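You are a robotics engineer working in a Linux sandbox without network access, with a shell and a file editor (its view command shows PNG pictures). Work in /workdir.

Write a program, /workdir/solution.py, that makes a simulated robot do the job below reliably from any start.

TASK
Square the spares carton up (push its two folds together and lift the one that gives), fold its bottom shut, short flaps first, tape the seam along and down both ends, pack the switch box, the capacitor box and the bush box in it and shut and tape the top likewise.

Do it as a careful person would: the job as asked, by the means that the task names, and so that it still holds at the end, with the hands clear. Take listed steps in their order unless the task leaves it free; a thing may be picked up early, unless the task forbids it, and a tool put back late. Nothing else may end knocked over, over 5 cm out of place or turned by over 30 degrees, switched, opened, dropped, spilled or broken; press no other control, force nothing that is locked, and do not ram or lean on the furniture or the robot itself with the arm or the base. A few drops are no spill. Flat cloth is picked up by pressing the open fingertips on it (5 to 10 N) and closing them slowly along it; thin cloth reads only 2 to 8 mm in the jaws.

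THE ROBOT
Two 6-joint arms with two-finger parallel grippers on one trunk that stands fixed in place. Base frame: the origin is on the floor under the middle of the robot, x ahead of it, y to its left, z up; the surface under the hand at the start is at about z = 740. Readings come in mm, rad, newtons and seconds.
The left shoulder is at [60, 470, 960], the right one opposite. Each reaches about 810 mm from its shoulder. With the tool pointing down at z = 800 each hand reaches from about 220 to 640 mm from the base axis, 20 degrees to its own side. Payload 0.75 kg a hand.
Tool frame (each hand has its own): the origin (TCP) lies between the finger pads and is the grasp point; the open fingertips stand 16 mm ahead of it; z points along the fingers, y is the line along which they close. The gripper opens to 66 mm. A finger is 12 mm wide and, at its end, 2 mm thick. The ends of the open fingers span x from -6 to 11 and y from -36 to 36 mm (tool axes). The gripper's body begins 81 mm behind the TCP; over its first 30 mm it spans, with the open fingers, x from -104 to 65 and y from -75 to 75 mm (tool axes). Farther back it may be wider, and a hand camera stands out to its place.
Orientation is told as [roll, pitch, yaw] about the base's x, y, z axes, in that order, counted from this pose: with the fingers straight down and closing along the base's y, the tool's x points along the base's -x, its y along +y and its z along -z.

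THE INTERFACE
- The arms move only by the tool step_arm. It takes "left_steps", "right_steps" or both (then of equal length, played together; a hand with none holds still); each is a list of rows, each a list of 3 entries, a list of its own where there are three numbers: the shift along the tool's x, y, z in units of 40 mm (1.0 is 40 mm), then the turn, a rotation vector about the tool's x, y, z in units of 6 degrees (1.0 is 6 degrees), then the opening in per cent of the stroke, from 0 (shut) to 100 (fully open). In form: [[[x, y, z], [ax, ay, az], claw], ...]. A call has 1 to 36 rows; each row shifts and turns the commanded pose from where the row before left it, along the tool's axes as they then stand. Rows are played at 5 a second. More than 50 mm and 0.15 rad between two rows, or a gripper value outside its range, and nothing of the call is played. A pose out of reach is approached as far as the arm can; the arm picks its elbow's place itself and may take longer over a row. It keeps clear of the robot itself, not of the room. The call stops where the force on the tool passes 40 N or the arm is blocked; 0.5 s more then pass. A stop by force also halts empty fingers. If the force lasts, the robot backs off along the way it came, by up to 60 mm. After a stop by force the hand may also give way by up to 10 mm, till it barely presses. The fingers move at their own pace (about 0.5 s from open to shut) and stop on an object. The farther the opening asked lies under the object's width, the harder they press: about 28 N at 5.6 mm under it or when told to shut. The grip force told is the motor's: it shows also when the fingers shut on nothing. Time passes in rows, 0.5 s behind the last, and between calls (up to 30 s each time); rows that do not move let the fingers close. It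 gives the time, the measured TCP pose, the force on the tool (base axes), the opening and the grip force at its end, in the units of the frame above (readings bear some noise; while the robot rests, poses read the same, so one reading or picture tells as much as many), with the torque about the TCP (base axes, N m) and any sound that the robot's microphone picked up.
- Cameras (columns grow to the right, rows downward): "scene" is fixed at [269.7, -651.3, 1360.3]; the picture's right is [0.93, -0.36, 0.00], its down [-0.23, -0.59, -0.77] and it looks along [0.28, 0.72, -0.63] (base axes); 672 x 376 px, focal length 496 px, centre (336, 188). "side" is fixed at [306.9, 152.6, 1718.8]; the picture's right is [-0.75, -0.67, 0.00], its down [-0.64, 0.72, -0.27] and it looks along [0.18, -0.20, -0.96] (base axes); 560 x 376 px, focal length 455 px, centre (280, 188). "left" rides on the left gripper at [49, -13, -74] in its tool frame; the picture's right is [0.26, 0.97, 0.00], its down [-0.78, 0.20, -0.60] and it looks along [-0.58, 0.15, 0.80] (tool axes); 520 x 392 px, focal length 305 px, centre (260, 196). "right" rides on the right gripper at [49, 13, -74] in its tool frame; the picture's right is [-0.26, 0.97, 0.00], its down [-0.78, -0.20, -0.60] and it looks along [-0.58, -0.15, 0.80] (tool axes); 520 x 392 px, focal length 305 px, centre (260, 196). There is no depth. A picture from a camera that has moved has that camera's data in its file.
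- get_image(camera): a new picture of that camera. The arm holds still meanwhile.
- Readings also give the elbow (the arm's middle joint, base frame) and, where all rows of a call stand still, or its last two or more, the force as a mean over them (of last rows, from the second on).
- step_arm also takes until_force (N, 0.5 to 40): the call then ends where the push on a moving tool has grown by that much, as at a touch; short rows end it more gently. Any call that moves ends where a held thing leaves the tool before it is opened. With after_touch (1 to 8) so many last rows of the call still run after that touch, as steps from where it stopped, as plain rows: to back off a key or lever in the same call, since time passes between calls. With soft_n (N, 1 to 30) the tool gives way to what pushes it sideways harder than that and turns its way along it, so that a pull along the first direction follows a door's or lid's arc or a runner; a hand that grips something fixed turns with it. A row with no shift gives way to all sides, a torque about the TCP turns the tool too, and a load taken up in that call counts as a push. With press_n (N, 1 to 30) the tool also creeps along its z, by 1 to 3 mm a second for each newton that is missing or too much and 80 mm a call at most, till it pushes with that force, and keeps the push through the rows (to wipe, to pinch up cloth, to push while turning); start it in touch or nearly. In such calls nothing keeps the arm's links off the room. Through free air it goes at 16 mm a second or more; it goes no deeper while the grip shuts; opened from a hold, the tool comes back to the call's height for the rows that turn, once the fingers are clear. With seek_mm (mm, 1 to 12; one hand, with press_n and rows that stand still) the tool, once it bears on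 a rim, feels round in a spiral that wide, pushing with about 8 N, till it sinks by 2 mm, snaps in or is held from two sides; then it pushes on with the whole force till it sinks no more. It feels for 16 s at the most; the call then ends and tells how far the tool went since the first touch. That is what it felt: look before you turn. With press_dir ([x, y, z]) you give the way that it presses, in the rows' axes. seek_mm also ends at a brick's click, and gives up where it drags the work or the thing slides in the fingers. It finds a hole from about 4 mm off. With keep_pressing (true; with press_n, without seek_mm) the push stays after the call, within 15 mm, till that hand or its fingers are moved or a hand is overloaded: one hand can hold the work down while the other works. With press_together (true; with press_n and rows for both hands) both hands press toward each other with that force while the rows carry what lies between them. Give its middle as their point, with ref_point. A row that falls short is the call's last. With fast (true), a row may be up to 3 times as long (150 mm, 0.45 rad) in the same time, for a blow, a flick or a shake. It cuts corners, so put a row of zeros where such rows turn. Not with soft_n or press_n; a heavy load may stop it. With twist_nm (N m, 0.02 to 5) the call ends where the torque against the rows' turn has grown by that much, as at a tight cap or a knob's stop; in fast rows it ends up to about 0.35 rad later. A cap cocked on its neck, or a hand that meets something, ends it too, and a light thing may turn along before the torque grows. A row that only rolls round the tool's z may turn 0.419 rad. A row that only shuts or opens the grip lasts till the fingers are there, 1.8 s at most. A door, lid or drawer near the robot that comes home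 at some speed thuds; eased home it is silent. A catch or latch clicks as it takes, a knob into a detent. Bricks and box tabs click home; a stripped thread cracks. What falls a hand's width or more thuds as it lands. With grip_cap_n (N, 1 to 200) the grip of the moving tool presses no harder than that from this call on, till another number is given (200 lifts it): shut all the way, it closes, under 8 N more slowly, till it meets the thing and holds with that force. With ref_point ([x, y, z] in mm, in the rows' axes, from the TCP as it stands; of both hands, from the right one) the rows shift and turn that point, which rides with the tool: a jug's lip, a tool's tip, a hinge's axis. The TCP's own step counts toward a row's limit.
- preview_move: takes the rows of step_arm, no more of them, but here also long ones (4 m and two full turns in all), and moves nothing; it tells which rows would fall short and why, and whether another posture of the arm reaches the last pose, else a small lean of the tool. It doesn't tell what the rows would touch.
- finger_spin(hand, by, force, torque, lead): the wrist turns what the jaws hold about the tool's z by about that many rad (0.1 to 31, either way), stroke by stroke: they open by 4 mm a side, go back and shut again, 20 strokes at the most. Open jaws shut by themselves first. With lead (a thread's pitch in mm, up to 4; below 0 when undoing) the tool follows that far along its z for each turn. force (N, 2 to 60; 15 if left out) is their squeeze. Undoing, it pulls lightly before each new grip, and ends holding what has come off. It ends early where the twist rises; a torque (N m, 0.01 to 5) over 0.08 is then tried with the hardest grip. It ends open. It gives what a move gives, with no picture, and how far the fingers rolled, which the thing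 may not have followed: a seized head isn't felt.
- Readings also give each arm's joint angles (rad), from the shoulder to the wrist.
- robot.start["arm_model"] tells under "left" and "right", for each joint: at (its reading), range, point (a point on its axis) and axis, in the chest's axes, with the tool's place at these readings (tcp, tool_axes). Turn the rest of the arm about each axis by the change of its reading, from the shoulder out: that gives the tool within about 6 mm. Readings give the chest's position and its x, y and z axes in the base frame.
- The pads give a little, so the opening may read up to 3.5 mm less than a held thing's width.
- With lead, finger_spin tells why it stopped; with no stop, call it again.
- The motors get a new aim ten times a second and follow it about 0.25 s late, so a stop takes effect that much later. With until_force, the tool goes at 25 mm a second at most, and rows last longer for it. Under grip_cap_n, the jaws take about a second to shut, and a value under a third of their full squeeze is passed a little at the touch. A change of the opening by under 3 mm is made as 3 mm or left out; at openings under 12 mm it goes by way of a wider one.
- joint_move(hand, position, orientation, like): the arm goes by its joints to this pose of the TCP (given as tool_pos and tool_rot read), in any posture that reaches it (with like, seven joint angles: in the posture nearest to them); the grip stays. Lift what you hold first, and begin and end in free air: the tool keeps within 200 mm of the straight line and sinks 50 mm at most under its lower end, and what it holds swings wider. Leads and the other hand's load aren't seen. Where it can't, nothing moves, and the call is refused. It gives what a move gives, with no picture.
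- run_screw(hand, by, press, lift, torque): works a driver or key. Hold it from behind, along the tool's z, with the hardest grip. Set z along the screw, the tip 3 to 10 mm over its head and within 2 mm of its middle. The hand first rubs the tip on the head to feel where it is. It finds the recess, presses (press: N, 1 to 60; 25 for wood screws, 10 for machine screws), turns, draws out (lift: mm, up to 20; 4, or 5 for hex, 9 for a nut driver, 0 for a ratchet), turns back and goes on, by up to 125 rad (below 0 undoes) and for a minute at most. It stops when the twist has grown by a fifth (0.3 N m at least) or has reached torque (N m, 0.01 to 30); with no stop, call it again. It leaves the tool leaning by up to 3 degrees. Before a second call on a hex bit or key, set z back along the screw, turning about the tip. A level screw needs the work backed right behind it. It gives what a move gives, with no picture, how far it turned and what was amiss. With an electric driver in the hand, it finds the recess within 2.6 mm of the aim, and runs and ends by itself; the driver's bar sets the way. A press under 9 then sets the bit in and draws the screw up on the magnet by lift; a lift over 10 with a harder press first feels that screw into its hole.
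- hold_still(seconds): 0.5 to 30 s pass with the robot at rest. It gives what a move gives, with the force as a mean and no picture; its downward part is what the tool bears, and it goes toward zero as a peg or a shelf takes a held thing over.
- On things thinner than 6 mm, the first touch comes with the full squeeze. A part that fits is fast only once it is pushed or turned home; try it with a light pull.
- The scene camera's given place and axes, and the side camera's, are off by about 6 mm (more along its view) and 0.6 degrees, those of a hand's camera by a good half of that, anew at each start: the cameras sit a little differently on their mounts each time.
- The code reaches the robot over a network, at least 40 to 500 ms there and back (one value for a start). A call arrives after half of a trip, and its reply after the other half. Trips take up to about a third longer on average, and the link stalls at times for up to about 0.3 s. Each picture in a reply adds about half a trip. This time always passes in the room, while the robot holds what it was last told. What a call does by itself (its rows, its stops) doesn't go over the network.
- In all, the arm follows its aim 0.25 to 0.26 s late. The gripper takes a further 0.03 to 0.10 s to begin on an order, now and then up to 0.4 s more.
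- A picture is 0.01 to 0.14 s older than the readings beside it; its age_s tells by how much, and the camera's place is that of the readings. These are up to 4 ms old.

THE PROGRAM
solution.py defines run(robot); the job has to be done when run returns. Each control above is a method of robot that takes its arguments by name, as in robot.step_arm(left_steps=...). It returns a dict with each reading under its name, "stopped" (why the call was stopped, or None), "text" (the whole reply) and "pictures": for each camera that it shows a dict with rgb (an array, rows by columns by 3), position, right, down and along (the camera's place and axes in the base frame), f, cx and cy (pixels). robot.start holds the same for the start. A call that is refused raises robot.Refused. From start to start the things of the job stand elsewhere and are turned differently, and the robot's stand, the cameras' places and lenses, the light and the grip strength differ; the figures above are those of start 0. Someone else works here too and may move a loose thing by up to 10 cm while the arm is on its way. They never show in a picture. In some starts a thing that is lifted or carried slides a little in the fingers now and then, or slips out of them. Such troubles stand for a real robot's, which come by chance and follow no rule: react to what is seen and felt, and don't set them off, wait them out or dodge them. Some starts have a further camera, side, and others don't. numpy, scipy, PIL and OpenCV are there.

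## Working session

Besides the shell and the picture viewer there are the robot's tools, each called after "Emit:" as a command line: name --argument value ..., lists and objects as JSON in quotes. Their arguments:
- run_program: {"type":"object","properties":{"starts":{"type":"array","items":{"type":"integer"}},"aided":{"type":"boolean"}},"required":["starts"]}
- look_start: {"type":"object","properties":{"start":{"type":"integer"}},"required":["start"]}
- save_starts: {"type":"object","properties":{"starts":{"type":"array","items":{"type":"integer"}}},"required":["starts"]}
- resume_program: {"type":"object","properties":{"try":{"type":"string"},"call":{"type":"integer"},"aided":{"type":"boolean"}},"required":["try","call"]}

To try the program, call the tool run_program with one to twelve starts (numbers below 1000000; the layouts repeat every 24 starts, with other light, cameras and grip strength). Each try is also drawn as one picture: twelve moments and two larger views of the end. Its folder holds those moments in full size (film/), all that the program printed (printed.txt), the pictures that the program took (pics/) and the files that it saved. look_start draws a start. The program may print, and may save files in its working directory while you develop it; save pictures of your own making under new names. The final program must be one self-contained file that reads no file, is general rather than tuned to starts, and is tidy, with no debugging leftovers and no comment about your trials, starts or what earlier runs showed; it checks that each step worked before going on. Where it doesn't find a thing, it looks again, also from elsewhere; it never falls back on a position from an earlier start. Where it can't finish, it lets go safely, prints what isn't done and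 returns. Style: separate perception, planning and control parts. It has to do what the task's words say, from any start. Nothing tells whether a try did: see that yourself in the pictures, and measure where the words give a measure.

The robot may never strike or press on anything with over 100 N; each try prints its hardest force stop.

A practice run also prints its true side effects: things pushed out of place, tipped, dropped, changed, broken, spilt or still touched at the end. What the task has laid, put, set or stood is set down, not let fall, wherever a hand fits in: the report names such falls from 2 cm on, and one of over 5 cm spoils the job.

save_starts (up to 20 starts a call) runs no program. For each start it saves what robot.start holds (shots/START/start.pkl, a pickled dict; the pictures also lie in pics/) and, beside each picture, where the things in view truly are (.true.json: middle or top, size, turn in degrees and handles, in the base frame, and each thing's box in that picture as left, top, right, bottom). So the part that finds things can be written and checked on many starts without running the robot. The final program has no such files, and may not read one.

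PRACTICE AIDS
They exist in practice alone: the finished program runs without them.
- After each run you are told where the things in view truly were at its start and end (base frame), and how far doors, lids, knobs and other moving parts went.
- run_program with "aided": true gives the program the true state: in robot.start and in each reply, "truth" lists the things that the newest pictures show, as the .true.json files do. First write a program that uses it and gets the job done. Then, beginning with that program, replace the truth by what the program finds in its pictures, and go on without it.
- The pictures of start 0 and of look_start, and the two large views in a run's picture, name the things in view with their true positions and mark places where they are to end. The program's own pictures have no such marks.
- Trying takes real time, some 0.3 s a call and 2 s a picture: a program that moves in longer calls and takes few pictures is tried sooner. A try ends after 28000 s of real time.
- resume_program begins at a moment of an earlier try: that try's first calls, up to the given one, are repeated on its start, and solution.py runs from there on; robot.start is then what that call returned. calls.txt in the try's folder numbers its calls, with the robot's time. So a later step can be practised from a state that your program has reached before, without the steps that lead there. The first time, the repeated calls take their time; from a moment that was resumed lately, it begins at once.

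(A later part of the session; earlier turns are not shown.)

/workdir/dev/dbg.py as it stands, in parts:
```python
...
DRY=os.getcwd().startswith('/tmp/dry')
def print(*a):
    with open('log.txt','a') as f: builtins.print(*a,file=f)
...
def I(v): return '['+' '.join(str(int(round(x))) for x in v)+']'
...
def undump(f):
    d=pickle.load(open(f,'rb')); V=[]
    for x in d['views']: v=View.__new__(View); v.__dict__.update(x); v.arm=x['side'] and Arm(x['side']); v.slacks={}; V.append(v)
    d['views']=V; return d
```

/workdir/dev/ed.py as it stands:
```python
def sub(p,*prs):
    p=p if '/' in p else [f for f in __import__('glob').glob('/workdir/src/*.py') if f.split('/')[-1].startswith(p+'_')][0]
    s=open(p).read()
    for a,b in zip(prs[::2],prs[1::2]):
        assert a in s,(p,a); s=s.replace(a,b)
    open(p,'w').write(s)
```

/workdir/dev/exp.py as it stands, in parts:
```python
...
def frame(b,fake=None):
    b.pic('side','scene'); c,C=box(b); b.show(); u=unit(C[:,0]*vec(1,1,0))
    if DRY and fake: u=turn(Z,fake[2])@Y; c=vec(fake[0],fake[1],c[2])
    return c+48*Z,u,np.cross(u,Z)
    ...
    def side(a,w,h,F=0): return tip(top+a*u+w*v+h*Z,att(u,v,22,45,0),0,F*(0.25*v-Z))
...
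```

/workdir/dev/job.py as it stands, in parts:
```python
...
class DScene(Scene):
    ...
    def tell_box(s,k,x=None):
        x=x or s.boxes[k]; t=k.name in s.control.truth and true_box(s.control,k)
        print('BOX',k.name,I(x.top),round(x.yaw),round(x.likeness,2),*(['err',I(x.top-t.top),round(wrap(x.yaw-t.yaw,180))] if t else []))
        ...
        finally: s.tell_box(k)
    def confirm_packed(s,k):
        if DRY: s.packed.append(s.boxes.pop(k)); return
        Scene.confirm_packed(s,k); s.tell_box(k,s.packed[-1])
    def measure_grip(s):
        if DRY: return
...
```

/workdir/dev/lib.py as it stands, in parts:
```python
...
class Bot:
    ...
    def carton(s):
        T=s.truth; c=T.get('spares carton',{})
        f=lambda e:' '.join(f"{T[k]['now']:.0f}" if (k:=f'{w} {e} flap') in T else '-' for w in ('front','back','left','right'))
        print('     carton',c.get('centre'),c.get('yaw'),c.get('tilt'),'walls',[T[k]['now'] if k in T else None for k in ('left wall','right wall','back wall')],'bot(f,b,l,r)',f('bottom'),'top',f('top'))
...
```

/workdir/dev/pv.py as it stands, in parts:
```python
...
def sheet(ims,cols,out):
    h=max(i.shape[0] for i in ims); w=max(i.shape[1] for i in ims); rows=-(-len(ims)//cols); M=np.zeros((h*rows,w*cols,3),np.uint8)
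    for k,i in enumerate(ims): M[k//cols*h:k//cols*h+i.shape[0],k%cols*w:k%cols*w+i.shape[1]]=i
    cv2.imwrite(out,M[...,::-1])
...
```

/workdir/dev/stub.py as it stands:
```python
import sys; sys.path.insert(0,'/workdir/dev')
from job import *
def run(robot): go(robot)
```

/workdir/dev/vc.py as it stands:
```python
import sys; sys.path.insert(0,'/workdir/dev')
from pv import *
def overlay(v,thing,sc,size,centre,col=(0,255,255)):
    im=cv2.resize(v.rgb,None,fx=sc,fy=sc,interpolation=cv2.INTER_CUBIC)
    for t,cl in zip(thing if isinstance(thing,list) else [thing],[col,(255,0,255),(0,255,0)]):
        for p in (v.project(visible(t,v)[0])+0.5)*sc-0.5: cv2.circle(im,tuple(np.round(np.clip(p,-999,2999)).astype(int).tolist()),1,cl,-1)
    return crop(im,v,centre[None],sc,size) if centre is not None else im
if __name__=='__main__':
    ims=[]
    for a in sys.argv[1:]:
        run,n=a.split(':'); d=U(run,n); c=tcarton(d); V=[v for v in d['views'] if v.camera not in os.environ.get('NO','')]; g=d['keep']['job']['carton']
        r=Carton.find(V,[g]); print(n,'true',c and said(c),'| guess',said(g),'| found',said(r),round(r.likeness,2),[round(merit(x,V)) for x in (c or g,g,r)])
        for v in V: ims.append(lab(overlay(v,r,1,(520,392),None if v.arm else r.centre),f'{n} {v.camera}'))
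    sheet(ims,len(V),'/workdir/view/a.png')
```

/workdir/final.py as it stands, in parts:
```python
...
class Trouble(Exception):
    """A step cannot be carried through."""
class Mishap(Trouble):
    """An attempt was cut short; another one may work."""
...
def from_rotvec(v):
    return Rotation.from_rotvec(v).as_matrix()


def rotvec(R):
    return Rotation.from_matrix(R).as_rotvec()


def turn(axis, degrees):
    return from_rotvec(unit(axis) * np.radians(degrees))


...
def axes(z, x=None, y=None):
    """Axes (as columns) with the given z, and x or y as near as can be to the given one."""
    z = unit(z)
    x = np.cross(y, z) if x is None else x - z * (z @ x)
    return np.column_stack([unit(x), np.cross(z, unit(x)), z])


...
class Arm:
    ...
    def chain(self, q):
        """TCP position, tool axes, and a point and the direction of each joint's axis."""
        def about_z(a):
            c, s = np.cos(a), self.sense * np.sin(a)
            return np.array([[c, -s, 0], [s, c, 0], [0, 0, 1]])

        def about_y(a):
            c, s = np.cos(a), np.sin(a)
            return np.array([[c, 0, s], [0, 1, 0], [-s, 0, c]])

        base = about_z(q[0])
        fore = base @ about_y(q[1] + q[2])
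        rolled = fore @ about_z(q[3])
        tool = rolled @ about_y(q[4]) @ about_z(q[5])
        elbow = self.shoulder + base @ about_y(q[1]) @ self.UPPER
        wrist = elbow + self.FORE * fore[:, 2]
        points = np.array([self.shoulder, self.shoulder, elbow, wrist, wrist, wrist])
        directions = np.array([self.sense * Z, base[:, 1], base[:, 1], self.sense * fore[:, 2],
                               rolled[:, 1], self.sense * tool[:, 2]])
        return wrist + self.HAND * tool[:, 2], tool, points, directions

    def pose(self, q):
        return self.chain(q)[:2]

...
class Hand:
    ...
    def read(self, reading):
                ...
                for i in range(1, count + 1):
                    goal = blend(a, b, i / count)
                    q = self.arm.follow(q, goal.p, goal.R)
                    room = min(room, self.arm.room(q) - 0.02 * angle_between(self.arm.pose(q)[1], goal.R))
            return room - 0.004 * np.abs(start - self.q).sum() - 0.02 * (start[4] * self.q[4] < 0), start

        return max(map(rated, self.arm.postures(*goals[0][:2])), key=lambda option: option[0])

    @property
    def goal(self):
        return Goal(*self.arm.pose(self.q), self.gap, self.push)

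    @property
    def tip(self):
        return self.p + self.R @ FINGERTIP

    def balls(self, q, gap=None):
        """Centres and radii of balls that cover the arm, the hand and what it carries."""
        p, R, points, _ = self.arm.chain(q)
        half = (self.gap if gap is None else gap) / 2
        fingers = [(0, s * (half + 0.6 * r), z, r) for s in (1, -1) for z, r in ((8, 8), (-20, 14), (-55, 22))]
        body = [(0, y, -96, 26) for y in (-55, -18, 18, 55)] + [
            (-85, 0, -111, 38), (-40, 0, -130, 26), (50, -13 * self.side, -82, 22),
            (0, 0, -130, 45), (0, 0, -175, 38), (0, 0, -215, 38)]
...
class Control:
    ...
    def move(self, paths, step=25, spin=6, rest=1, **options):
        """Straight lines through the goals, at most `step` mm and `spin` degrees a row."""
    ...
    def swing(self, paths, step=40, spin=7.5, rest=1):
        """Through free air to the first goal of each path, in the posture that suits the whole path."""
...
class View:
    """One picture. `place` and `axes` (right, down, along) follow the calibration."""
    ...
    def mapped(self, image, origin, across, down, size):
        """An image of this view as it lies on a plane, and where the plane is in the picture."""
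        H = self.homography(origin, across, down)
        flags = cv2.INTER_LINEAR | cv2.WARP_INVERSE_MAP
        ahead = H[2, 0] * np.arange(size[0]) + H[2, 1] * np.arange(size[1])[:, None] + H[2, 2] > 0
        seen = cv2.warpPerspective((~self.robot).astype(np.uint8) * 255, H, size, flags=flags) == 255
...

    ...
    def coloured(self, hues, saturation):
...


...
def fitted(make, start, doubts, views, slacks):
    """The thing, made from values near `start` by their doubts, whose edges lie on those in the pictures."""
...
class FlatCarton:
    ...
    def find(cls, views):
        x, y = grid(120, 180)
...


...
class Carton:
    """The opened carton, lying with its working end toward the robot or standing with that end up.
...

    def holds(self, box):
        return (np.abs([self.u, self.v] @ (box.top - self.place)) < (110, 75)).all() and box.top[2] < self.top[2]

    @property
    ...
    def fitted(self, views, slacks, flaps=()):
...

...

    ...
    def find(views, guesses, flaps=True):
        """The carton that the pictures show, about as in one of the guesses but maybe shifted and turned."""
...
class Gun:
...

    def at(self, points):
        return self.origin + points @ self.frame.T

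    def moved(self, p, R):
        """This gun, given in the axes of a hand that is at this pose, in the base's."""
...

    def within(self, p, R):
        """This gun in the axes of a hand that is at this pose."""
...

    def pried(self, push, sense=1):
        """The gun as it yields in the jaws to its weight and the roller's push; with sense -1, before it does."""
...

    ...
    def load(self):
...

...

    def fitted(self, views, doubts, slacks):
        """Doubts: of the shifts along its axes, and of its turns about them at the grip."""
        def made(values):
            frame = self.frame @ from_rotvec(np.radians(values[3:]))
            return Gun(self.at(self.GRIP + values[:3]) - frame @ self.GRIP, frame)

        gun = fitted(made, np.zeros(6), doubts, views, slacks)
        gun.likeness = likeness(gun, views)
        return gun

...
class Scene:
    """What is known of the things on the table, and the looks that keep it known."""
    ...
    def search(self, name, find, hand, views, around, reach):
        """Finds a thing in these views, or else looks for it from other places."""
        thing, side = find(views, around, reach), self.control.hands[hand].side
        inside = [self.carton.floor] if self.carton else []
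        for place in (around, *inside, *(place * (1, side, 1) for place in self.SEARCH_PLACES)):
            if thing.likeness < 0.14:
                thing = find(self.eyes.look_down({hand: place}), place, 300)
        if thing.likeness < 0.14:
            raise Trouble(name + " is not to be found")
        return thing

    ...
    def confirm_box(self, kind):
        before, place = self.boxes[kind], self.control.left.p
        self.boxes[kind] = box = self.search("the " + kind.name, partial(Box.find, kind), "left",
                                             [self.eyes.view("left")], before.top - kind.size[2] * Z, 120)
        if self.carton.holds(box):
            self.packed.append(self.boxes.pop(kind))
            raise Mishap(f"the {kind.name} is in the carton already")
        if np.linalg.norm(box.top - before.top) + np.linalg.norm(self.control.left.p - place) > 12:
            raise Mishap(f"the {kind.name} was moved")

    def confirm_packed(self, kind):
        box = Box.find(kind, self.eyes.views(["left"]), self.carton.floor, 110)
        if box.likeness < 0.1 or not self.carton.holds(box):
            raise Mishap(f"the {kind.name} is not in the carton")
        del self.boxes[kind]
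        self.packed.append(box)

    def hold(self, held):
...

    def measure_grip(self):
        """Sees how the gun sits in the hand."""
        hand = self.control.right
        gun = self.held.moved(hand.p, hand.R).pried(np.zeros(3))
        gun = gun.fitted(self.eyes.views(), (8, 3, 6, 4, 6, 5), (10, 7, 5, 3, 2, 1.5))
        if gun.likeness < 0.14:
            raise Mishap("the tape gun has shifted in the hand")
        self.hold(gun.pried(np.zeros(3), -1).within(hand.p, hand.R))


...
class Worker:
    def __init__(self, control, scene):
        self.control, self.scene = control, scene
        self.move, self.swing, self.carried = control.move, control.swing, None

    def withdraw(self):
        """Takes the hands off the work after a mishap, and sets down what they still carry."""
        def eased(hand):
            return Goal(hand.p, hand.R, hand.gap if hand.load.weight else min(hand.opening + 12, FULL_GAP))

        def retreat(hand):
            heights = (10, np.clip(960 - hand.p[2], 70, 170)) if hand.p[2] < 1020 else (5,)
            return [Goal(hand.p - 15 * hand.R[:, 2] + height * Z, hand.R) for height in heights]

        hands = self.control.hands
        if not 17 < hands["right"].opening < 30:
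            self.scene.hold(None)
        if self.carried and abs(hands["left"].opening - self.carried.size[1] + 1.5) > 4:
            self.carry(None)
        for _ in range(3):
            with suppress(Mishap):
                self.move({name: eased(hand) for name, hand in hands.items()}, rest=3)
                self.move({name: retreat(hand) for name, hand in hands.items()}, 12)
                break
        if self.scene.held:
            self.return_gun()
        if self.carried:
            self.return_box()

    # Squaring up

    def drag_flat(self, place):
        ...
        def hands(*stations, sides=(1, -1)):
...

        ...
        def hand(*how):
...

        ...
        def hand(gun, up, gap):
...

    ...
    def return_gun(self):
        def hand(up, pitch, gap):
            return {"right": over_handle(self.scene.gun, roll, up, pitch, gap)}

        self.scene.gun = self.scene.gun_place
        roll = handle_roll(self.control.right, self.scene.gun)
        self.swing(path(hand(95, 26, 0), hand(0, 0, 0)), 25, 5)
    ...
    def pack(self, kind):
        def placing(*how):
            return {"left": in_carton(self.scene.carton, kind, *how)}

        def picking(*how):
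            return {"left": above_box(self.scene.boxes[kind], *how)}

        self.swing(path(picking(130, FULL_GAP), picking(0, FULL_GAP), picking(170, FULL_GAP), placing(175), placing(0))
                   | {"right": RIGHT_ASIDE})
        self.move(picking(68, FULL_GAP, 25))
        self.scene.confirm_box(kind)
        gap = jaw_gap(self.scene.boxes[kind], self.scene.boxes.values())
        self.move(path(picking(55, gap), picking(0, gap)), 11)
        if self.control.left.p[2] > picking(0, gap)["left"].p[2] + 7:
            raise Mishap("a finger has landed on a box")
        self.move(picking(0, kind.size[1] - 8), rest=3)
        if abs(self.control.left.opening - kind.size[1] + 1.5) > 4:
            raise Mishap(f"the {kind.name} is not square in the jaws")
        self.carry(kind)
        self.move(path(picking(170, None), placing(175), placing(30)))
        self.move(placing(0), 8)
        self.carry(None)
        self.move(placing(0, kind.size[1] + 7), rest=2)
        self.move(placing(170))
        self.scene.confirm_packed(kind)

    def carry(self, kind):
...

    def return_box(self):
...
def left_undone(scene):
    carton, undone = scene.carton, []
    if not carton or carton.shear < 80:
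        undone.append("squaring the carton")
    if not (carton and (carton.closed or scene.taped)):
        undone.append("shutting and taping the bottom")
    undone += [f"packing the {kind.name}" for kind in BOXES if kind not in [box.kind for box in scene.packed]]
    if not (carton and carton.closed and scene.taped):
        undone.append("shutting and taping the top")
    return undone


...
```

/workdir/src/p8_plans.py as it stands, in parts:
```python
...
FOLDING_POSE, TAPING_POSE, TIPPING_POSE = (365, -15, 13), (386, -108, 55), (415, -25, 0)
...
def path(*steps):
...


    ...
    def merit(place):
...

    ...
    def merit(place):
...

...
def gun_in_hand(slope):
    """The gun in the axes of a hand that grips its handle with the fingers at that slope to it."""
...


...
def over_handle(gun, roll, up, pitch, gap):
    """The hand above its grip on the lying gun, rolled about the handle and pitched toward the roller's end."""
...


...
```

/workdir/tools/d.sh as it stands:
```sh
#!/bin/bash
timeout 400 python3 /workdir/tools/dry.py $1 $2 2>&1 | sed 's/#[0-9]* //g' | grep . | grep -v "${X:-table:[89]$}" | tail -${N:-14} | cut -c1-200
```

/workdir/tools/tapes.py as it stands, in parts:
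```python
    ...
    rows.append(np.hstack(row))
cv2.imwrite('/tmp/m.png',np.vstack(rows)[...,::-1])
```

```bash
cd /workdir; cp dev/stub.py solution.py; cat > /tmp/e.py <<'E'
from ed import sub
sub('p8','''    """One right fingertip on the cloth ahead of the lying gun; as the jaws open, the other pushes the roller away."""
    ahead = turn(Z, -26) @ gun.frame[:, 0]
    R = axes(-Z - ahead * tan(lean), y=ahead)
    pin = vec(*gun.origin[:2], TABLE + 1 + height) + (35 - 0.5 * lean - back) * ahead
''','''    """One right fingertip on the cloth ahead of the lying gun; as the jaws open, the other pushes the roller away.

    The hand is tilted sideways toward its shoulder, which leaves it the reach to lean."""
    ahead, left = (turn(Z, -26) @ gun.frame).T[:2]
    R = turn(ahead, 15) @ axes(-Z - ahead * tan(lean), y=ahead)
    pin = vec(*gun.origin[:2], TABLE + 2 + height) + (35 - 0.5 * lean - back) * ahead + 5 * left
''','''    return next((lean for lean in (14, 11, 8, 5) if hand''','''    return next((lean for lean in range(14, 2, -1) if hand''')
sub('p9','hand(6, 0, 2), hand(6, 0, 15))','hand(6, 0, 2), hand(6, 0, 25))','hand(gap, 0, 15) for gap','hand(gap, 0, 25) for gap')
E
PYTHONPATH=/workdir/dev python3 /tmp/e.py
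cat > /tmp/g2.py <<'E'
import sys; sys.path.insert(0,'/workdir/dev')
from vc import *
import json
M=Rotation.from_matrix(np.array([[-0.26,0.97,0],[-0.78,-0.2,-0.6],[-0.58,-0.15,0.8]]).T).as_matrix()
class A: pass
def view(f):
    j=json.load(open(f)); j['rgb']=cv2.imread(f[:-5]+'.png')[...,::-1]; v=View('c',j); v.arm=True; return v
ims=[]
for D in sorted(glob.glob('/workdir/runs/088_start*')+glob.glob('/workdir/runs/084_start*')):
    for f in sorted(glob.glob(D+'/pics/*_right.json')):
        j=json.load(open(f))
        if not(np.dot(j['along'],(0.655,0.708,-0.263))>0.95 and np.linalg.norm(np.subtract(j['position'][:2],(481,-275)))<60): continue
        v=view(f); R=v.axes@M.T; p=v.place-R@vec(49,13,-74)
        n=gun_in_hand(42).moved(p,R).pried(np.zeros(3))
        def tell(g): return f"{I(n.frame.T@(g.at(Gun.GRIP)-n.at(Gun.GRIP)))} {I(np.degrees(rotvec(n.frame.T@g.frame)))} L{g.likeness:.2f} m{merit(g,[v],1.5):.0f}"
        a=n.fitted([v],(8,3,6,4,6,5),(10,7,5,3,2,1.5)); C=[]
        for dz in (0,-7,-14):
          for pit in (0,7,14):
            fr=n.frame@turn(Y,pit); s=Gun(n.at(Gun.GRIP)-dz*R[:,2]-fr@Gun.GRIP,fr); C.append(s.fitted([v],(8,3,6,4,6,5),(7,5,3,2,1.5)))
        b=max(C,key=lambda g:merit(g,[v],1.5))
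        print(D[-12:],f[-14:-11],tell(a),'|',tell(b),C.index(b))
        if D.endswith(('222','116','225')): ims.append(overlay(v,[a,b],1,(520,392),None))
sheet(ims,3,'/tmp/m.png')
E
python3 /tmp/g2.py; grep -h GRIP runs/08[1567]*/log.txt runs/078*/log.txt | tr '\n' ';' | cut -c1-2500
```

```text
084_start108 197 [1 -2 2] [-2 0 1] L0.16 m4 | [0 -2 2] [-2 0 1] L0.16 m5 0
084_start108 426 [3 -2 4] [-3 1 1] L0.21 m7 | [4 -2 4] [-3 1 1] L0.21 m7 0
084_start110 193 [-2 3 -1] [0 -1 0] L0.10 m0 | [0 3 -4] [0 -2 1] L0.10 m1 3
084_start110 422 [-1 3 2] [-1 -1 1] L0.12 m2 | [-1 4 2] [-1 0 0] L0.22 m7 0
084_start111 195 [1 -1 4] [-2 1 0] L0.26 m9 | [-1 -2 -2] [-1 -1 -1] L0.19 m7 0
084_start111 423 [0 0 1] [-2 1 0] L0.12 m2 | [1 -1 5] [-1 1 1] L0.26 m9 0
084_start112 211 [1 2 0] [0 -1 -1] L0.16 m4 | [3 2 -3] [0 -1 0] L0.17 m5 3
084_start112 439 [-2 2 5] [-2 1 0] L0.28 m10 | [-2 2 5] [-1 1 0] L0.22 m7 0
084_start114 191 [-6 -3 1] [-1 -4 1] L0.20 m7 | [-3 -3 0] [-1 -1 2] L0.16 m4 0
084_start114 419 [-1 -2 6] [-3 2 2] L0.12 m2 | [1 -2 5] [-2 9 2] L0.14 m3 1
084_start116 193 [1 3 -3] [1 1 0] L0.27 m11 | [2 3 -3] [1 1 0] L0.29 m12 3
084_start116 438 [-3 1 -8] [0 -5 1] L0.18 m6 | [12 2 -9] [1 12 1] L0.13 m3 8
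084_start122 195 [3 -1 2] [-1 -1 1] L0.20 m7 | [3 -1 2] [-1 -1 1] L0.20 m6 0
084_start122 425 [4 -1 5] [-2 1 0] L0.29 m9 | [4 -1 5] [-2 1 0] L0.29 m9 0
088_start216 212 [-4 3 3] [-2 -1 -3] L0.11 m1 | [-1 3 0] [-1 -1 -1] L0.14 m3 0
088_start217 191 [-1 -1 0] [0 0 -1] L0.15 m4 | [-1 -1 -1] [0 0 -1] L0.13 m3 0
088_start217 421 [2 -1 0] [-1 -3 0] L0.11 m1 | [2 0 0] [0 -2 -1] L0.14 m3 0
088_start219 209 [0 -2 3] [-1 0 2] L0.11 m1 | [0 -2 3] [-1 0 2] L0.11 m1 0
088_start219 438 [1 -2 6] [-2 2 1] L0.18 m5 | [3 -1 5] [-2 6 2] L0.18 m5 1
088_start222 204 [-3 0 -4] [1 0 1] L0.05 m-3 | [0 1 -7] [1 1 2] L0.07 m-2 3
088_start225 190 [2 1 -2] [0 1 0] L0.29 m12 | [2 1 -2] [0 1 0] L0.29 m12 0
088_start225 418 [-1 1 -2] [1 0 0] L0.28 m11 | [0 1 -4] [0 2 0] L0.30 m13 3
088_start227 194 [4 0 2] [0 0 0] L0.32 m12 | [3 0 1] [-1 0 -1] L0.24 m8 0
088_start227 443 [6 0 2] [0 0 -1] L0.30 m11 | [6 0 2] [0 0 -1] L0.31 m12 0
088_start229 196 [1 -1 5] [-1 1 1] L0.29 m11 | [1 -1 5] [-1 1 1] L0.30 m11 0
088_start229 424 [3 -1 3] [-2 0 0] L0.20 m6 | [2 -1 3] [-2 0 0] L0.19 m5 0
088_start237 260 [1 -4 3] [0 1 1] L0.17 m4 | [1 -4 3] [0 1 1] L0.16 m4 0
088_start237 487 [3 -3 -2] [0 -1 0] L0.15 m3 | [3 -3 -2] [0 -1 0] L0.15 m3 0
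GRIP [2 0 2] [0 0 0] 0.25;GRIP [4 0 -1] [0 1 0] 0.25;GRIP [4 -1 4] [0 0 -1] 0.24;GRIP [3 -1 6] [0 -1 -1] 0.24;GRIP [0 2 1] [-1 1 0] 0.26;GRIP [0 -1 5] [-1 0 0] 0.3;GRIP [0 0 7] [-1 -1 0] 0.33;GRIP [-1 -1 5] [0 0 0] 0.34;GRIP [1 -1 5] [0 0 0] 0.34;GRIP [7 1 10] [-1 -1 1] 0.37;GRIP [4 2 -20] [0 5 1] 0.34;GRIP [4 -3 5] [0 0 -1] 0.26;GRIP [5 -1 -1] [-1 1 0] 0.26;GRIP [-2 0 19] [1 -8 0] 0.32;GRIP [5 1 -3] [0 1 0] 0.33;GRIP [-1 -3 0] [1 1 0] 0.27;GRIP [0 -2 -1] [-1 2 -1] 0.25;GRIP [4 0 -2] [1 1 0] 0.32;GRIP [-2 1 -22] [-1 6 0] 0.32;GRIP [4 1 2] [-1 1 0] 0.28;GRIP [-3 0 -9] [0 3 0] 0.33;GRIP [0 1 4] [0 0 0] 0.34;GRIP [0 -1 -15] [0 4 0] 0.28;GRIP [0 0 3] [-1 0 0] 0.3;GRIP [0 -4 2] [1 1 -1] 0.28;GRIP [2 -2 7] [0 0 0] 0.28;GRIP [2 -3 2] [-1 2 -1] 0.26;GRIP [1 0 4] [-1 1 0] 0.22;GRIP [5 1 3] [1 1 0] 0.33;GRIP [1 0 3] [1 0 0] 0.32;GRIP [2 -3 2] [0 1 -1] 0.27;GRIP [5 -2 -5] [0 2 0] 0.29;GRIP [1 1 4] [1 0 0] 0.27;GRIP [1 0 -2] [1 1 0] 0.32;GRIP [3 -2 -26] [0 6 0] 0.31;GRIP [5 -1 1] [-1 1 0] 0.31;GRIP [1 -1 -21] [0 6 0] 0.28;GRIP [-1 -1 3] [-1 1 0] 0.32;GRIP [-3 1 -7] [-1 3 0] 0.36;GRIP [4 -1 3] [1 0 0] 0.28;GRIP [3 0 -7] [1 2 0] 0.33;GRIP [1 0 0] [-1 1 0] 0.22;GRIP [0 0 3] [0 0 0] 0.24;GRIP [2 2 4] [0 0 0] 0.37;GRIP [0 2 2] [0 1 0] 0.42;GRIP [3 2 -3] [-1 2 1] 0.26;GRIP [4 0 -1] [0 1 0] 0.27;GRIP [3 0 -2] [0 1 0] 0.27;GRIP [-1 3 4] [-1 0 1] 0.26;GRIP [5 3 -5] [-1 2 1] 0.28;
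```

View /tmp/m.png

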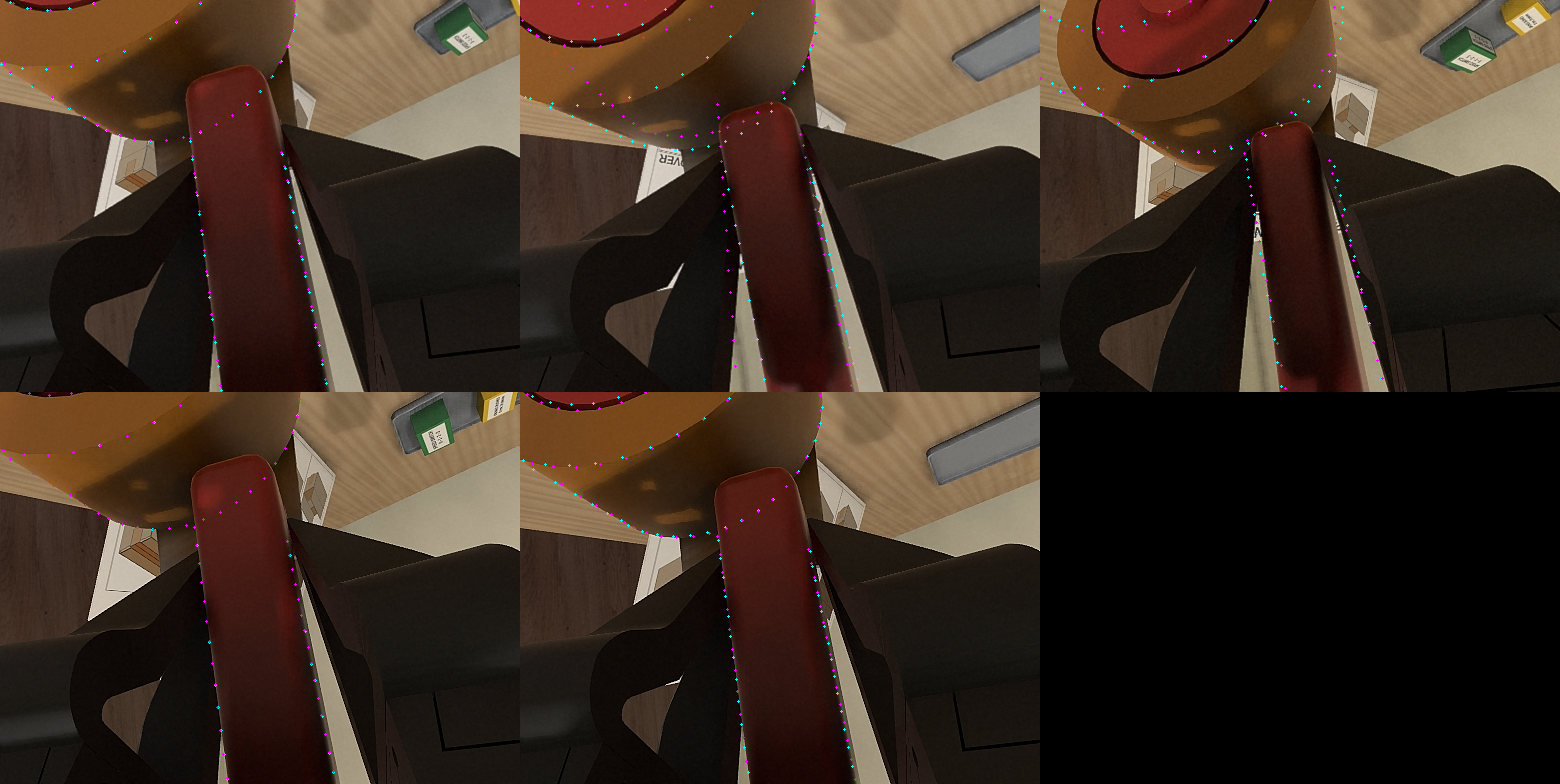

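```bash
cd /workdir; cat > /tmp/g3.py <<'E'
exec(open('/tmp/g2.py').read().split('ims=[]')[0])
ims=[]
for f in ('/workdir/runs/088_start222/pics/204_right.json','/workdir/runs/084_start116/pics/438_right.json'):
    v=view(f); R=v.axes@M.T; p=v.place-R@vec(49,13,-74)
    n=gun_in_hand(42).moved(p,R).pried(np.zeros(3))
    def tell(g): return f"{I(n.frame.T@(g.at(Gun.GRIP)-n.at(Gun.GRIP)))} {I(np.degrees(rotvec(n.frame.T@g.frame)))} L{g.likeness:.2f} m{merit(g,[v],1.5):.0f}"
    C=[]
    for dx in (-12,0,12,24):
      for dz in (0,-8,-16,-24):
        for pit in (-8,0,8):
            fr=n.frame@turn(Y,pit); s=Gun(n.at(Gun.GRIP+(dx,0,dz))-fr@Gun.GRIP,fr); C.append(s.fitted([v],(8,3,6,4,6,5),(7,5,3,2,1.5)))
    C.sort(key=lambda g:-merit(g,[v],1.5)); print([tell(g) for g in C[:6]]); ims.append(overlay(v,C[0],1,(520,392),None))
sheet(ims,2,'/tmp/m.png')
E
python3 /tmp/g3.py; python3 - <<'E'
import cv2,numpy as np
a=cv2.imread('/tmp/m.png'); D='/workdir/runs/088_start222/pics/'
b=np.hstack([cv2.imread(D+'196_left.png'),cv2.imread(D+'197_right.png')]); cv2.imwrite('/tmp/m.png',np.vstack([a,b]))
E
```

```text
['[-2 2 -24] [0 7 3] L0.24 m14', '[-3 4 -24] [-1 6 1] L0.23 m13', '[-3 1 -22] [-1 8 3] L0.20 m10', '[-1 2 -25] [-2 4 2] L0.19 m9', '[-4 3 -23] [-2 4 -1] L0.17 m7', '[-8 0 -16] [-2 7 -1] L0.17 m6']
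['[-2 2 -10] [1 -8 0] L0.25 m11', '[-1 3 -13] [0 -7 1] L0.25 m11', '[-1 3 -12] [0 -6 1] L0.24 m10', '[-2 1 -9] [0 -5 1] L0.19 m7', '[19 3 -11] [-1 -9 0] L0.19 m6', '[0 3 -23] [1 -9 0] L0.15 m5']
```

View /tmp/m.png

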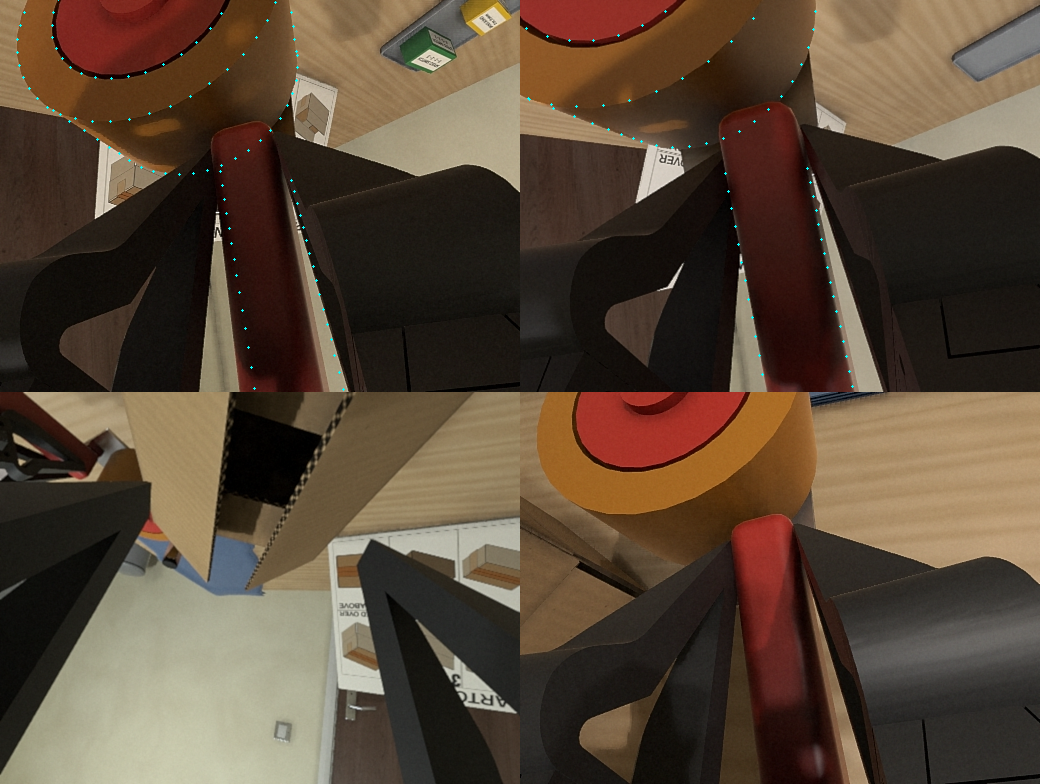

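```bash
cd /workdir; python3 - <<'E'
import glob,re
for f in sorted(glob.glob('/workdir/runs/08[17]*/log.txt')):
    L=open(f).read().split('\n'); out=[]
    for i,l in enumerate(L):
        if l.startswith('SEE') and 'TAPED' in l and any(x.startswith('GRIP') for x in L[max(0,i-45):i]):
            R=[x for x in L[i-9:i] if x.startswith('#') and '|l' not in x][-5:]
            out.append(' '.join(re.search(r'r \[\S+ \S+ (\d+)\] e\[.*?\] F(\[.*?\])',x).expand(r'\1\2') for x in R[1:4]))
    print(f[-26:-8],' || '.join(out))
E
grep -n "class Mishap" -B4 -A14 src/p1_base.py
```

```text
r/runs/081_start10 792[-2 -1 -2] 759[-2 -2 1] 758[-1 0 1] ||  || 794[-3 -1 -2] 763[-1 -1 -1] 761[-2 -1 1]
r/runs/081_start12 793[-2 -1 -2] 762[-2 -1 1] 760[-1 0 2] ||  || 794[-3 0 -3] 763[-2 -2 -1] 760[-2 0 2]
r/runs/081_start13 788[-3 0 -2] 758[-4 -2 4] 756[-3 -1 5] ||  || 789[-2 -1 -2] 758[-4 -1 3] 757[-2 0 6]
r/runs/081_start14 791[-2 -1 -2] 760[-3 -2 1] 758[-1 -1 0] ||  || 792[-2 -1 -2] 760[-3 -1 0] 758[-2 -1 0]
r/runs/081_start15 789[-1 0 -1] 756[-1 -1 -1] 756[-1 1 2] ||  || 789[-2 -2 -1] 765[-9 -3 21] 755[-2 0 1]
r/runs/081_start17 791[-1 0 -2] 759[-2 -2 -1] 759[-2 -2 1] ||  || 792[-2 -1 -2] 761[-3 -1 0] 760[-1 -1 2]
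r/runs/081_start18 
ir/runs/081_start4 793[-1 -1 -2] 768[-6 -1 15] 759[-1 -1 1] ||  || 794[-2 0 -2] 763[-3 0 1] 761[0 0 0]
/runs/087_start100 795[-2 -1 -2] 767[-4 0 7] 764[0 0 2] ||  || 794[-1 -1 -2] 764[-3 -1 0] 761[-1 -2 3]
/runs/087_start101 791[-3 -1 -3] 761[-4 -1 4] 759[-3 -1 2] ||  || 791[-3 -2 -2] 758[-2 -2 0] 755[-3 -1 2]
/runs/087_start103 790[-2 -1 -2] 764[-6 -2 12] 759[0 1 2] ||  || 792[-3 0 -2] 761[-3 -1 2] 758[-2 0 3]
/runs/087_start110 790[-2 -1 -2] 757[-3 0 -1] 756[-1 0 2] ||  || 789[-2 0 -3] 757[-3 -1 -1] 756[-1 1 1]
/runs/087_start111 792[-1 0 -2] 760[-4 -1 -1] 759[-1 0 3] ||  || 788[-3 0 -2] 758[-2 -1 0] 757[0 0 2]
/runs/087_start112 790[-3 -1 -2] 759[-3 -1 0] 757[-2 -2 1] ||  || 790[-3 -1 -1] 759[-4 -1 0] 757[-2 0 2]
r/runs/087_start17 793[-2 0 -2] 762[-2 -1 0] 759[-2 -1 1] ||  || 794[-2 -1 -2] 762[-3 -2 0] 760[-2 -1 2]
ir/runs/087_start3 790[-3 -1 -2] 758[-4 -1 3] 756[-1 0 2] ||  || 790[-2 0 -2] 758[-3 -1 -1] 758[-1 0 1]
27-class Trouble(Exception):
28-    """A step cannot be carried through."""
29-
30-
31:class Mishap(Trouble):
32-    """An attempt was cut short; another one may work."""
33-
34-
35-class Slip(Mishap):
36-    """The robot felt a held thing go."""
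37-
38-
39-class OutOfReach(Mishap):
40-    """The robot could not take a pose on the way."""
41-
42-
43-def vec(*values):
44-    return np.array(values, float)
45-
```

```bash
cd /workdir; grep -n "_POSE\b.*=" src/p8_plans.py; cat > /tmp/c.py <<'E'
import sys; sys.path.insert(0,'/workdir/dev')
from vc import *
import json
def view(f):
    j=json.load(open(f)); j['rgb']=cv2.imread(f[:-5]+'.png')[...,::-1]; v=View('c',j); v.arm=True; return v
c=Carton(*FOLDING_POSE,False,True)
def area(kind,v):
    corner=c.floor+kind.size[2]*Z-100*c.u-65*c.v
    m=v.mapped(np.uint8(v.coloured(kind.hues,kind.saturation)),corner,c.u,c.v,(200,130))[0]
    return int(m.sum())
for D in sorted(glob.glob('/workdir/runs/08[1478]_start*')):
    out=[]
    for f in sorted(glob.glob(D+'/pics/*_left.json')):
        n=int(f.split('/')[-1][:3]); j=json.load(open(f))
        if n<250 or glob.glob(f'{D}/pics/{n+1:03d}_right.json') or not (glob.glob(f'{D}/pics/{n-1:03d}_side.json') or glob.glob(f'{D}/pics/{n-1:03d}_scene.json')): continue
        v=view(f); out.append(f"{n}:{[area(k,v) for k in BOXES]}")
    print(D[-12:],*out)
E
python3 /tmp/c.py
```

```text
5:FOLDING_POSE, TAPING_POSE, TIPPING_POSE = (365, -15, 13), (386, -108, 55), (415, -25, 0)
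/081_start10 312:[1066, 0, 0] 329:[775, 788, 0] 346:[1230, 1148, 947]
/081_start12 367:[952, 0, 4] 406:[710, 869, 2] 423:[1011, 1203, 720]
/081_start13 324:[949, 0, 91] 341:[659, 750, 82] 358:[1204, 1299, 954]
/081_start14 321:[993, 0, 28] 338:[707, 823, 15] 355:[1246, 1195, 941]
/081_start15 311:[998, 0, 10] 350:[729, 837, 6] 377:[1312, 1211, 997]
/081_start17 313:[915, 0, 8] 330:[633, 741, 4] 347:[1013, 1238, 931]
/081_start18
s/081_start4 355:[884, 0, 2] 372:[630, 696, 7] 389:[1191, 1084, 864]
084_start100
084_start108 318:[954, 0, 0] 335:[741, 831, 0] 352:[1006, 1064, 845]
084_start110 313:[1020, 0, 37] 330:[685, 836, 116] 347:[1140, 1275, 756]
084_start111 315:[1021, 0, 1] 332:[741, 767, 0] 349:[1218, 1174, 972]
084_start112 331:[1011, 0, 101] 348:[753, 843, 99] 365:[1070, 1163, 997]
084_start114 311:[1039, 0, 4] 328:[706, 833, 1] 345:[1130, 1311, 722]
084_start116 314:[977, 0, 1] 328:[209, 0, 75] 347:[691, 734, 0] 364:[1088, 993, 789]
084_start122 317:[958, 0, 3] 334:[713, 835, 5] 351:[969, 887, 786]
087_start100 363:[1036, 0, 77] 380:[733, 809, 10] 397:[1349, 1334, 1135]
087_start101 314:[1015, 0, 20] 331:[605, 1079, 12] 348:[1073, 1490, 952]
087_start103 312:[1096, 0, 12] 329:[752, 867, 1] 346:[1370, 1356, 1025]
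087_start110 312:[1022, 0, 87] 329:[702, 829, 102] 346:[1232, 1181, 779]
087_start111 312:[1042, 0, 0] 329:[734, 790, 0] 346:[1247, 1120, 981]
087_start112 363:[1002, 0, 88] 380:[725, 863, 87] 397:[1056, 1169, 996]
/087_start17 315:[931, 0, 11] 353:[640, 805, 10] 370:[1010, 1319, 907]
s/087_start3 331:[1037, 0, 0] 348:[730, 751, 0] 365:[1297, 1051, 920]
088_start216 332:[960, 0, 25] 349:[704, 782, 2] 366:[1094, 1199, 884] 380:[728, 0, 1881] 384:[1053, 864, 1158] 388:[680, 0, 1504] 392:[1273, 374, 1009] 396:[0, 0, 391]
088_start217 313:[991, 0, 2] 330:[782, 855, 0] 347:[985, 896, 810]
088_start219 330:[935, 0, 1] 347:[627, 702, 1] 364:[1104, 1116, 808]
088_start222
088_start225 310:[889, 0, 15] 327:[579, 579, 7] 344:[994, 850, 763]
088_start227 335:[996, 0, 6] 352:[713, 832, 2] 369:[1203, 1181, 913]
088_start229 316:[921, 0, 2] 333:[641, 722, 1] 350:[1019, 1099, 867]
088_start237 379:[824, 0, 9] 396:[525, 628, 18] 413:[995, 1164, 811]
```

```bash
cd /workdir; cat > /tmp/e.py <<'E'
from ed import sub
sub('p5','''    def holds(self, box):
        return (np.abs([self.u, self.v] @ (box.top - self.place)) < (110, 75)).all() and box.top[2] < self.top[2]
''','''    def holds(self, kind, view):
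        """Whether the colour of that box shows between the walls, in a view from right above."""
        corner = self.floor + kind.size[2] * Z - 100 * self.u - 65 * self.v
        colour = np.uint8(view.coloured(kind.hues, kind.saturation))
        return view.mapped(colour, corner, self.u, self.v, (200, 130))[0].sum() > 300
''')
sub('p7b','''        inside = [self.carton.floor] if self.carton else []
        for place in (around, *inside, *(place * (1, side, 1) for place in self.SEARCH_PLACES)):''','''        for place in (around, *(place * (1, side, 1) for place in self.SEARCH_PLACES)):''',
'''        if self.carton.holds(box):
            self.packed.append(self.boxes.pop(kind))
            raise Mishap(f"the {kind.name} is in the carton already")
''','',
'''    def confirm_packed(self, kind):
        box = Box.find(kind, self.eyes.views(["left"]), self.carton.floor, 110)
        if box.likeness < 0.1 or not self.carton.holds(box):
            raise Mishap(f"the {kind.name} is not in the carton")
        del self.boxes[kind]
        self.packed.append(box)
''','''    def sees_packed(self, kind):
        """Looks for that box with the left hand, which is over the carton."""
        if self.carton.holds(kind, self.eyes.view("left")):
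            del self.boxes[kind]
            self.packed.append(kind)
        return kind in self.packed
''',
'''        """Sees how the gun sits in the hand."""
        hand = self.control.right
        gun = self.held.moved(hand.p, hand.R).pried(np.zeros(3))
        gun = gun.fitted(self.eyes.views(), (8, 3, 6, 4, 6, 5), (10, 7, 5, 3, 2, 1.5))
        if gun.likeness < 0.14:
            raise Mishap("the tape gun has shifted in the hand")
        self.hold(gun.pried(np.zeros(3), -1).within(hand.p, hand.R))
''','''        """Sees how the gun sits in the hand; it may have slid toward the fingertips or tipped."""
        hand, views = self.control.right, self.eyes.views()
        meant = self.held.moved(hand.p, hand.R).pried(np.zeros(3))
        guns = [meant.changed(vec(0, 0, -slid, 0, tipped, 0)).fitted(views, (8, 3, 6, 4, 6, 5), (10, 7, 5, 3, 2, 1.5))
                for slid, tipped in product((0, 11, 22), (0, -7, 7))]
        gun = max(guns, key=lambda found: merit(found, views, 1.5))
        if gun.likeness > 0.14:
            self.hold(gun.pried(np.zeros(3), -1).within(hand.p, hand.R))
        if gun.likeness <= 0.14 or self.held.slid > 15:
            raise Mishap("the tape gun has shifted in the hand")
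''')
sub('p6','''    def fitted(self, views, doubts, slacks):
        """Doubts: of the shifts along its axes, and of its turns about them at the grip."""
        def made(values):
            frame = self.frame @ from_rotvec(np.radians(values[3:]))
            return Gun(self.at(self.GRIP + values[:3]) - frame @ self.GRIP, frame)

        gun = fitted(made, np.zeros(6), doubts, views, slacks)
''','''    def changed(self, values):
        """Values: shifts along its axes, and turns about them at the grip."""
        frame = self.frame @ from_rotvec(np.radians(values[3:]))
        return Gun(self.at(self.GRIP + values[:3]) - frame @ self.GRIP, frame)

    def fitted(self, views, doubts, slacks):
        gun = fitted(self.changed, np.zeros(6), doubts, views, slacks)
''','''    def at(self, points):
        return self.origin + points @ self.frame.T
''','''    @property
    def slid(self):
        """Of a gun in the axes of a hand: how far it hangs lower in the jaws than it was gripped."""
        return max(-self.at(self.GRIP) @ self.frame[:, 2], 0)

    def at(self, points):
        return self.origin + points @ self.frame.T
''')
sub('p9','''        self.move, self.swing, self.carried = control.move, control.swing, None
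''','''        self.move, self.swing = control.move, control.swing
        self.carried, self.lifted = None, set()
''','''        hands = self.control.hands
        if not 17 < hands["right"].opening < 30:
            self.scene.hold(None)
        if self.carried and abs(hands["left"].opening - self.carried.size[1] + 1.5) > 4:
            self.carry(None)
        for _ in range(3):
            with suppress(Mishap):
                self.move({name: eased(hand) for name, hand in hands.items()}, rest=3)
                self.move({name: retreat(hand) for name, hand in hands.items()}, 12)
                break
        if self.scene.held:
            self.return_gun()
        if self.carried:
            self.return_box()
''','''        hands = self.control.hands
        for _ in range(4):
            if not 17 < hands["right"].opening < 30:
                self.scene.hold(None)
            if self.carried and abs(hands["left"].opening - self.carried.size[1] + 1.5) > 4:
                self.carry(None)
            with suppress(Mishap):
                self.move({name: eased(hand) for name, hand in hands.items()}, rest=3)
                self.move({name: retreat(hand) for name, hand in hands.items()}, 12)
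                if self.scene.held:
                    self.return_gun()
                if self.carried:
                    self.return_box()
                return
        if self.scene.held or self.carried:
            raise Trouble("what a hand carries cannot be set down")
''','''            return {"right": over_handle(self.scene.gun, roll, up, pitch, gap)}

        self.scene.gun = self.scene.gun_place
''','''            return {"right": over_handle(self.scene.gun, roll, up + slid, pitch, gap)}

        self.scene.gun, slid = self.scene.gun_place, self.scene.held.slid
''','''        self.swing(path(picking(130, FULL_GAP), picking(0, FULL_GAP)''','''        if kind in self.lifted:
            self.swing(placing(170, FULL_GAP))
            if self.scene.sees_packed(kind):
                return
        self.swing(path(picking(130, FULL_GAP), picking(0, FULL_GAP)''','''        self.carry(kind)
''','''        self.carry(kind)
        self.lifted.add(kind)
''','''        self.scene.confirm_packed(kind)
''','''        if not self.scene.sees_packed(kind):
            raise Mishap(f"the {kind.name} is not in the carton")
''')
sub('p9b','if kind not in [box.kind for box in scene.packed]]','if kind not in scene.packed]')
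s=open('/workdir/dev/job.py').read()
s=s.replace('''    def confirm_packed(s,k):
        if DRY: s.packed.append(s.boxes.pop(k)); return
        Scene.confirm_packed(s,k); s.tell_box(k,s.packed[-1])
''','''    def sees_packed(s,k):
        if DRY: s.boxes.pop(k); s.packed.append(k); return True
        return Scene.sees_packed(s,k)
''')
open('/workdir/dev/job.py','w').write(s)
E
PYTHONPATH=/workdir/dev python3 /tmp/e.py; grep -n "\.place\b" src/p5*.py | head; cat > /tmp/g4.py <<'E'
import sys; sys.path.insert(0,'/workdir/dev')
from vc import *
for f in sorted(glob.glob('/workdir/runs/08[157]*/obs/*measure_grip*')+glob.glob('/workdir/runs/078*/obs/*measure_grip*')):
    d=undump(f); V=d['views']; v=[x for x in V if x.camera=='right'][0]
    p,R=v.arm.pose(v.joints+d['keep']['cal']['right'][6:])
    n=gun_in_hand(42).moved(p,R).pried(np.zeros(3)); t0=time.process_time()
    G=[n.changed(vec(0,0,-s,0,t,0)).fitted(V,(8,3,6,4,6,5),(10,7,5,3,2,1.5)) for s,t in product((0,11,22),(0,-7,7))]
    b=max(G,key=lambda g:merit(g,V,1.5)); a=G[0]
    def tell(g): return f"{I(n.frame.T@(g.origin-n.origin))} {I(np.degrees(rotvec(n.frame.T@g.frame)))} sl{g.within(p,R).slid:.0f} L{g.likeness:.2f}"
    if np.linalg.norm(a.origin-b.origin)>2.5 or b.within(p,R).slid>4: print(f.split('/')[3],tell(a),'|',tell(b),round(time.process_time()-t0,1))
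E
python3 /tmp/g4.py
```

```text
18:        self.place, self.floor = vec(x, y, TABLE), vec(x, y, TABLE + 6)
23:            self.centre = self.place + 2 * Z + self.HALF_SHORT * self.across
25:            self.centre = self.place + self.standing_height(closed) * Z
132:            facing = [view for view in views if unit(view.place - spot) @ normal > (0.2 if view.arm else 0.45)]
078_start0 [3 -2 -26] [0 6 0] sl4 L0.31 | [3 -1 -26] [0 6 0] sl5 L0.31 3.6
081_start4 [-2 0 19] [1 -8 0] sl7 L0.32 | [-3 0 20] [0 -9 0] sl8 L0.34 3.0
087_start100 [-2 1 -22] [-1 6 0] sl3 L0.32 | [-2 0 -21] [-1 5 0] sl4 L0.33 2.2
087_start101 [-3 0 -9] [0 3 0] sl1 L0.33 | [0 0 -10] [1 3 0] sl0 L0.33 2.2
087_start101 [0 1 4] [0 0 0] sl0 L0.34 | [3 0 3] [2 0 0] sl0 L0.34 2.0
```

```bash
cd /workdir; ls runs/088_start222/pics/*side.png | xargs -n1 basename | tr '\n' ' '; python3 - <<'E'
import cv2,numpy as np,glob
F=sorted(glob.glob('/workdir/runs/088_start222/pics/*side.png'))
ims=[]
for f in F:
    im=cv2.imread(f)[130:320,400:560].copy(); cv2.putText(im,f[-12:-9],(3,14),0,0.5,(0,255,255),1); cv2.circle(im,(75,77),2,(255,255,0),-1); ims.append(im)
while len(ims)%8: ims.append(ims[0]*0)
cv2.imwrite('/tmp/m.png',np.vstack([np.hstack(ims[i:i+8]) for i in range(0,len(ims),8)]))
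E
(X='table:[89]$\|flap[23]$\|gun.table\|r.gun.wall\|r.gun.flap\|^STEP' N=22 timeout 500 tools/d.sh 6 0)
```

```text
000_side.png 030_side.png 035_side.png 042_side.png 052_side.png 057_side.png 074_side.png 080_side.png 095_side.png 102_side.png 114_side.png 120_side.png 131_side.png 137_side.png 155_side.png 160_side.png 170_side.png 175_side.png 181_side.png 186_side.png 195_side.png 202_side.png Q 109 l.finger|flap2:-1 l.finger|flap3:-1
Q 121 l.rail|r.gun:19 l.finger|r.gun:25
Q 122 l.rail|r.gun:19
Q 123 l.rail|r.gun:25
Q 126 l.rail|r.gun:24
Q 127 l.rail|r.gun:24
Q 130 l.finger|r.gun:22 l.rail|r.gun:23
Q 203 l.cam|flap3:8 l.d405|flap2:9
Q 204 l.cam|flap3:8 l.d405|flap2:9
Q 216 l.cam|flap3:2 l.d405|flap2:4 l.cam|wall3:7
Q 217 l.cam|flap3:2 l.d405|flap2:4 l.cam|wall3:7
Q 229 l.d405|flap2:-1 l.cam|flap3:2 l.cam|wall3:6
Q 230 l.d405|flap2:-1 l.cam|flap3:2 l.cam|wall3:6
Q 276 l.finger|flap2:-1 l.finger|flap3:-1
Q 287 l.rail|r.gun:17 l.finger|r.gun:22
Q 288 l.rail|r.gun:17 l.finger|r.gun:24
Q 292 l.rail|r.gun:23
Q 293 l.rail|r.gun:21
Q 294 l.rail|r.gun:22 l.finger|r.gun:23
Q 295 l.rail|r.gun:18 l.finger|r.gun:20
Q 296 l.rail|r.gun:20 l.finger|r.gun:23
took 736
```

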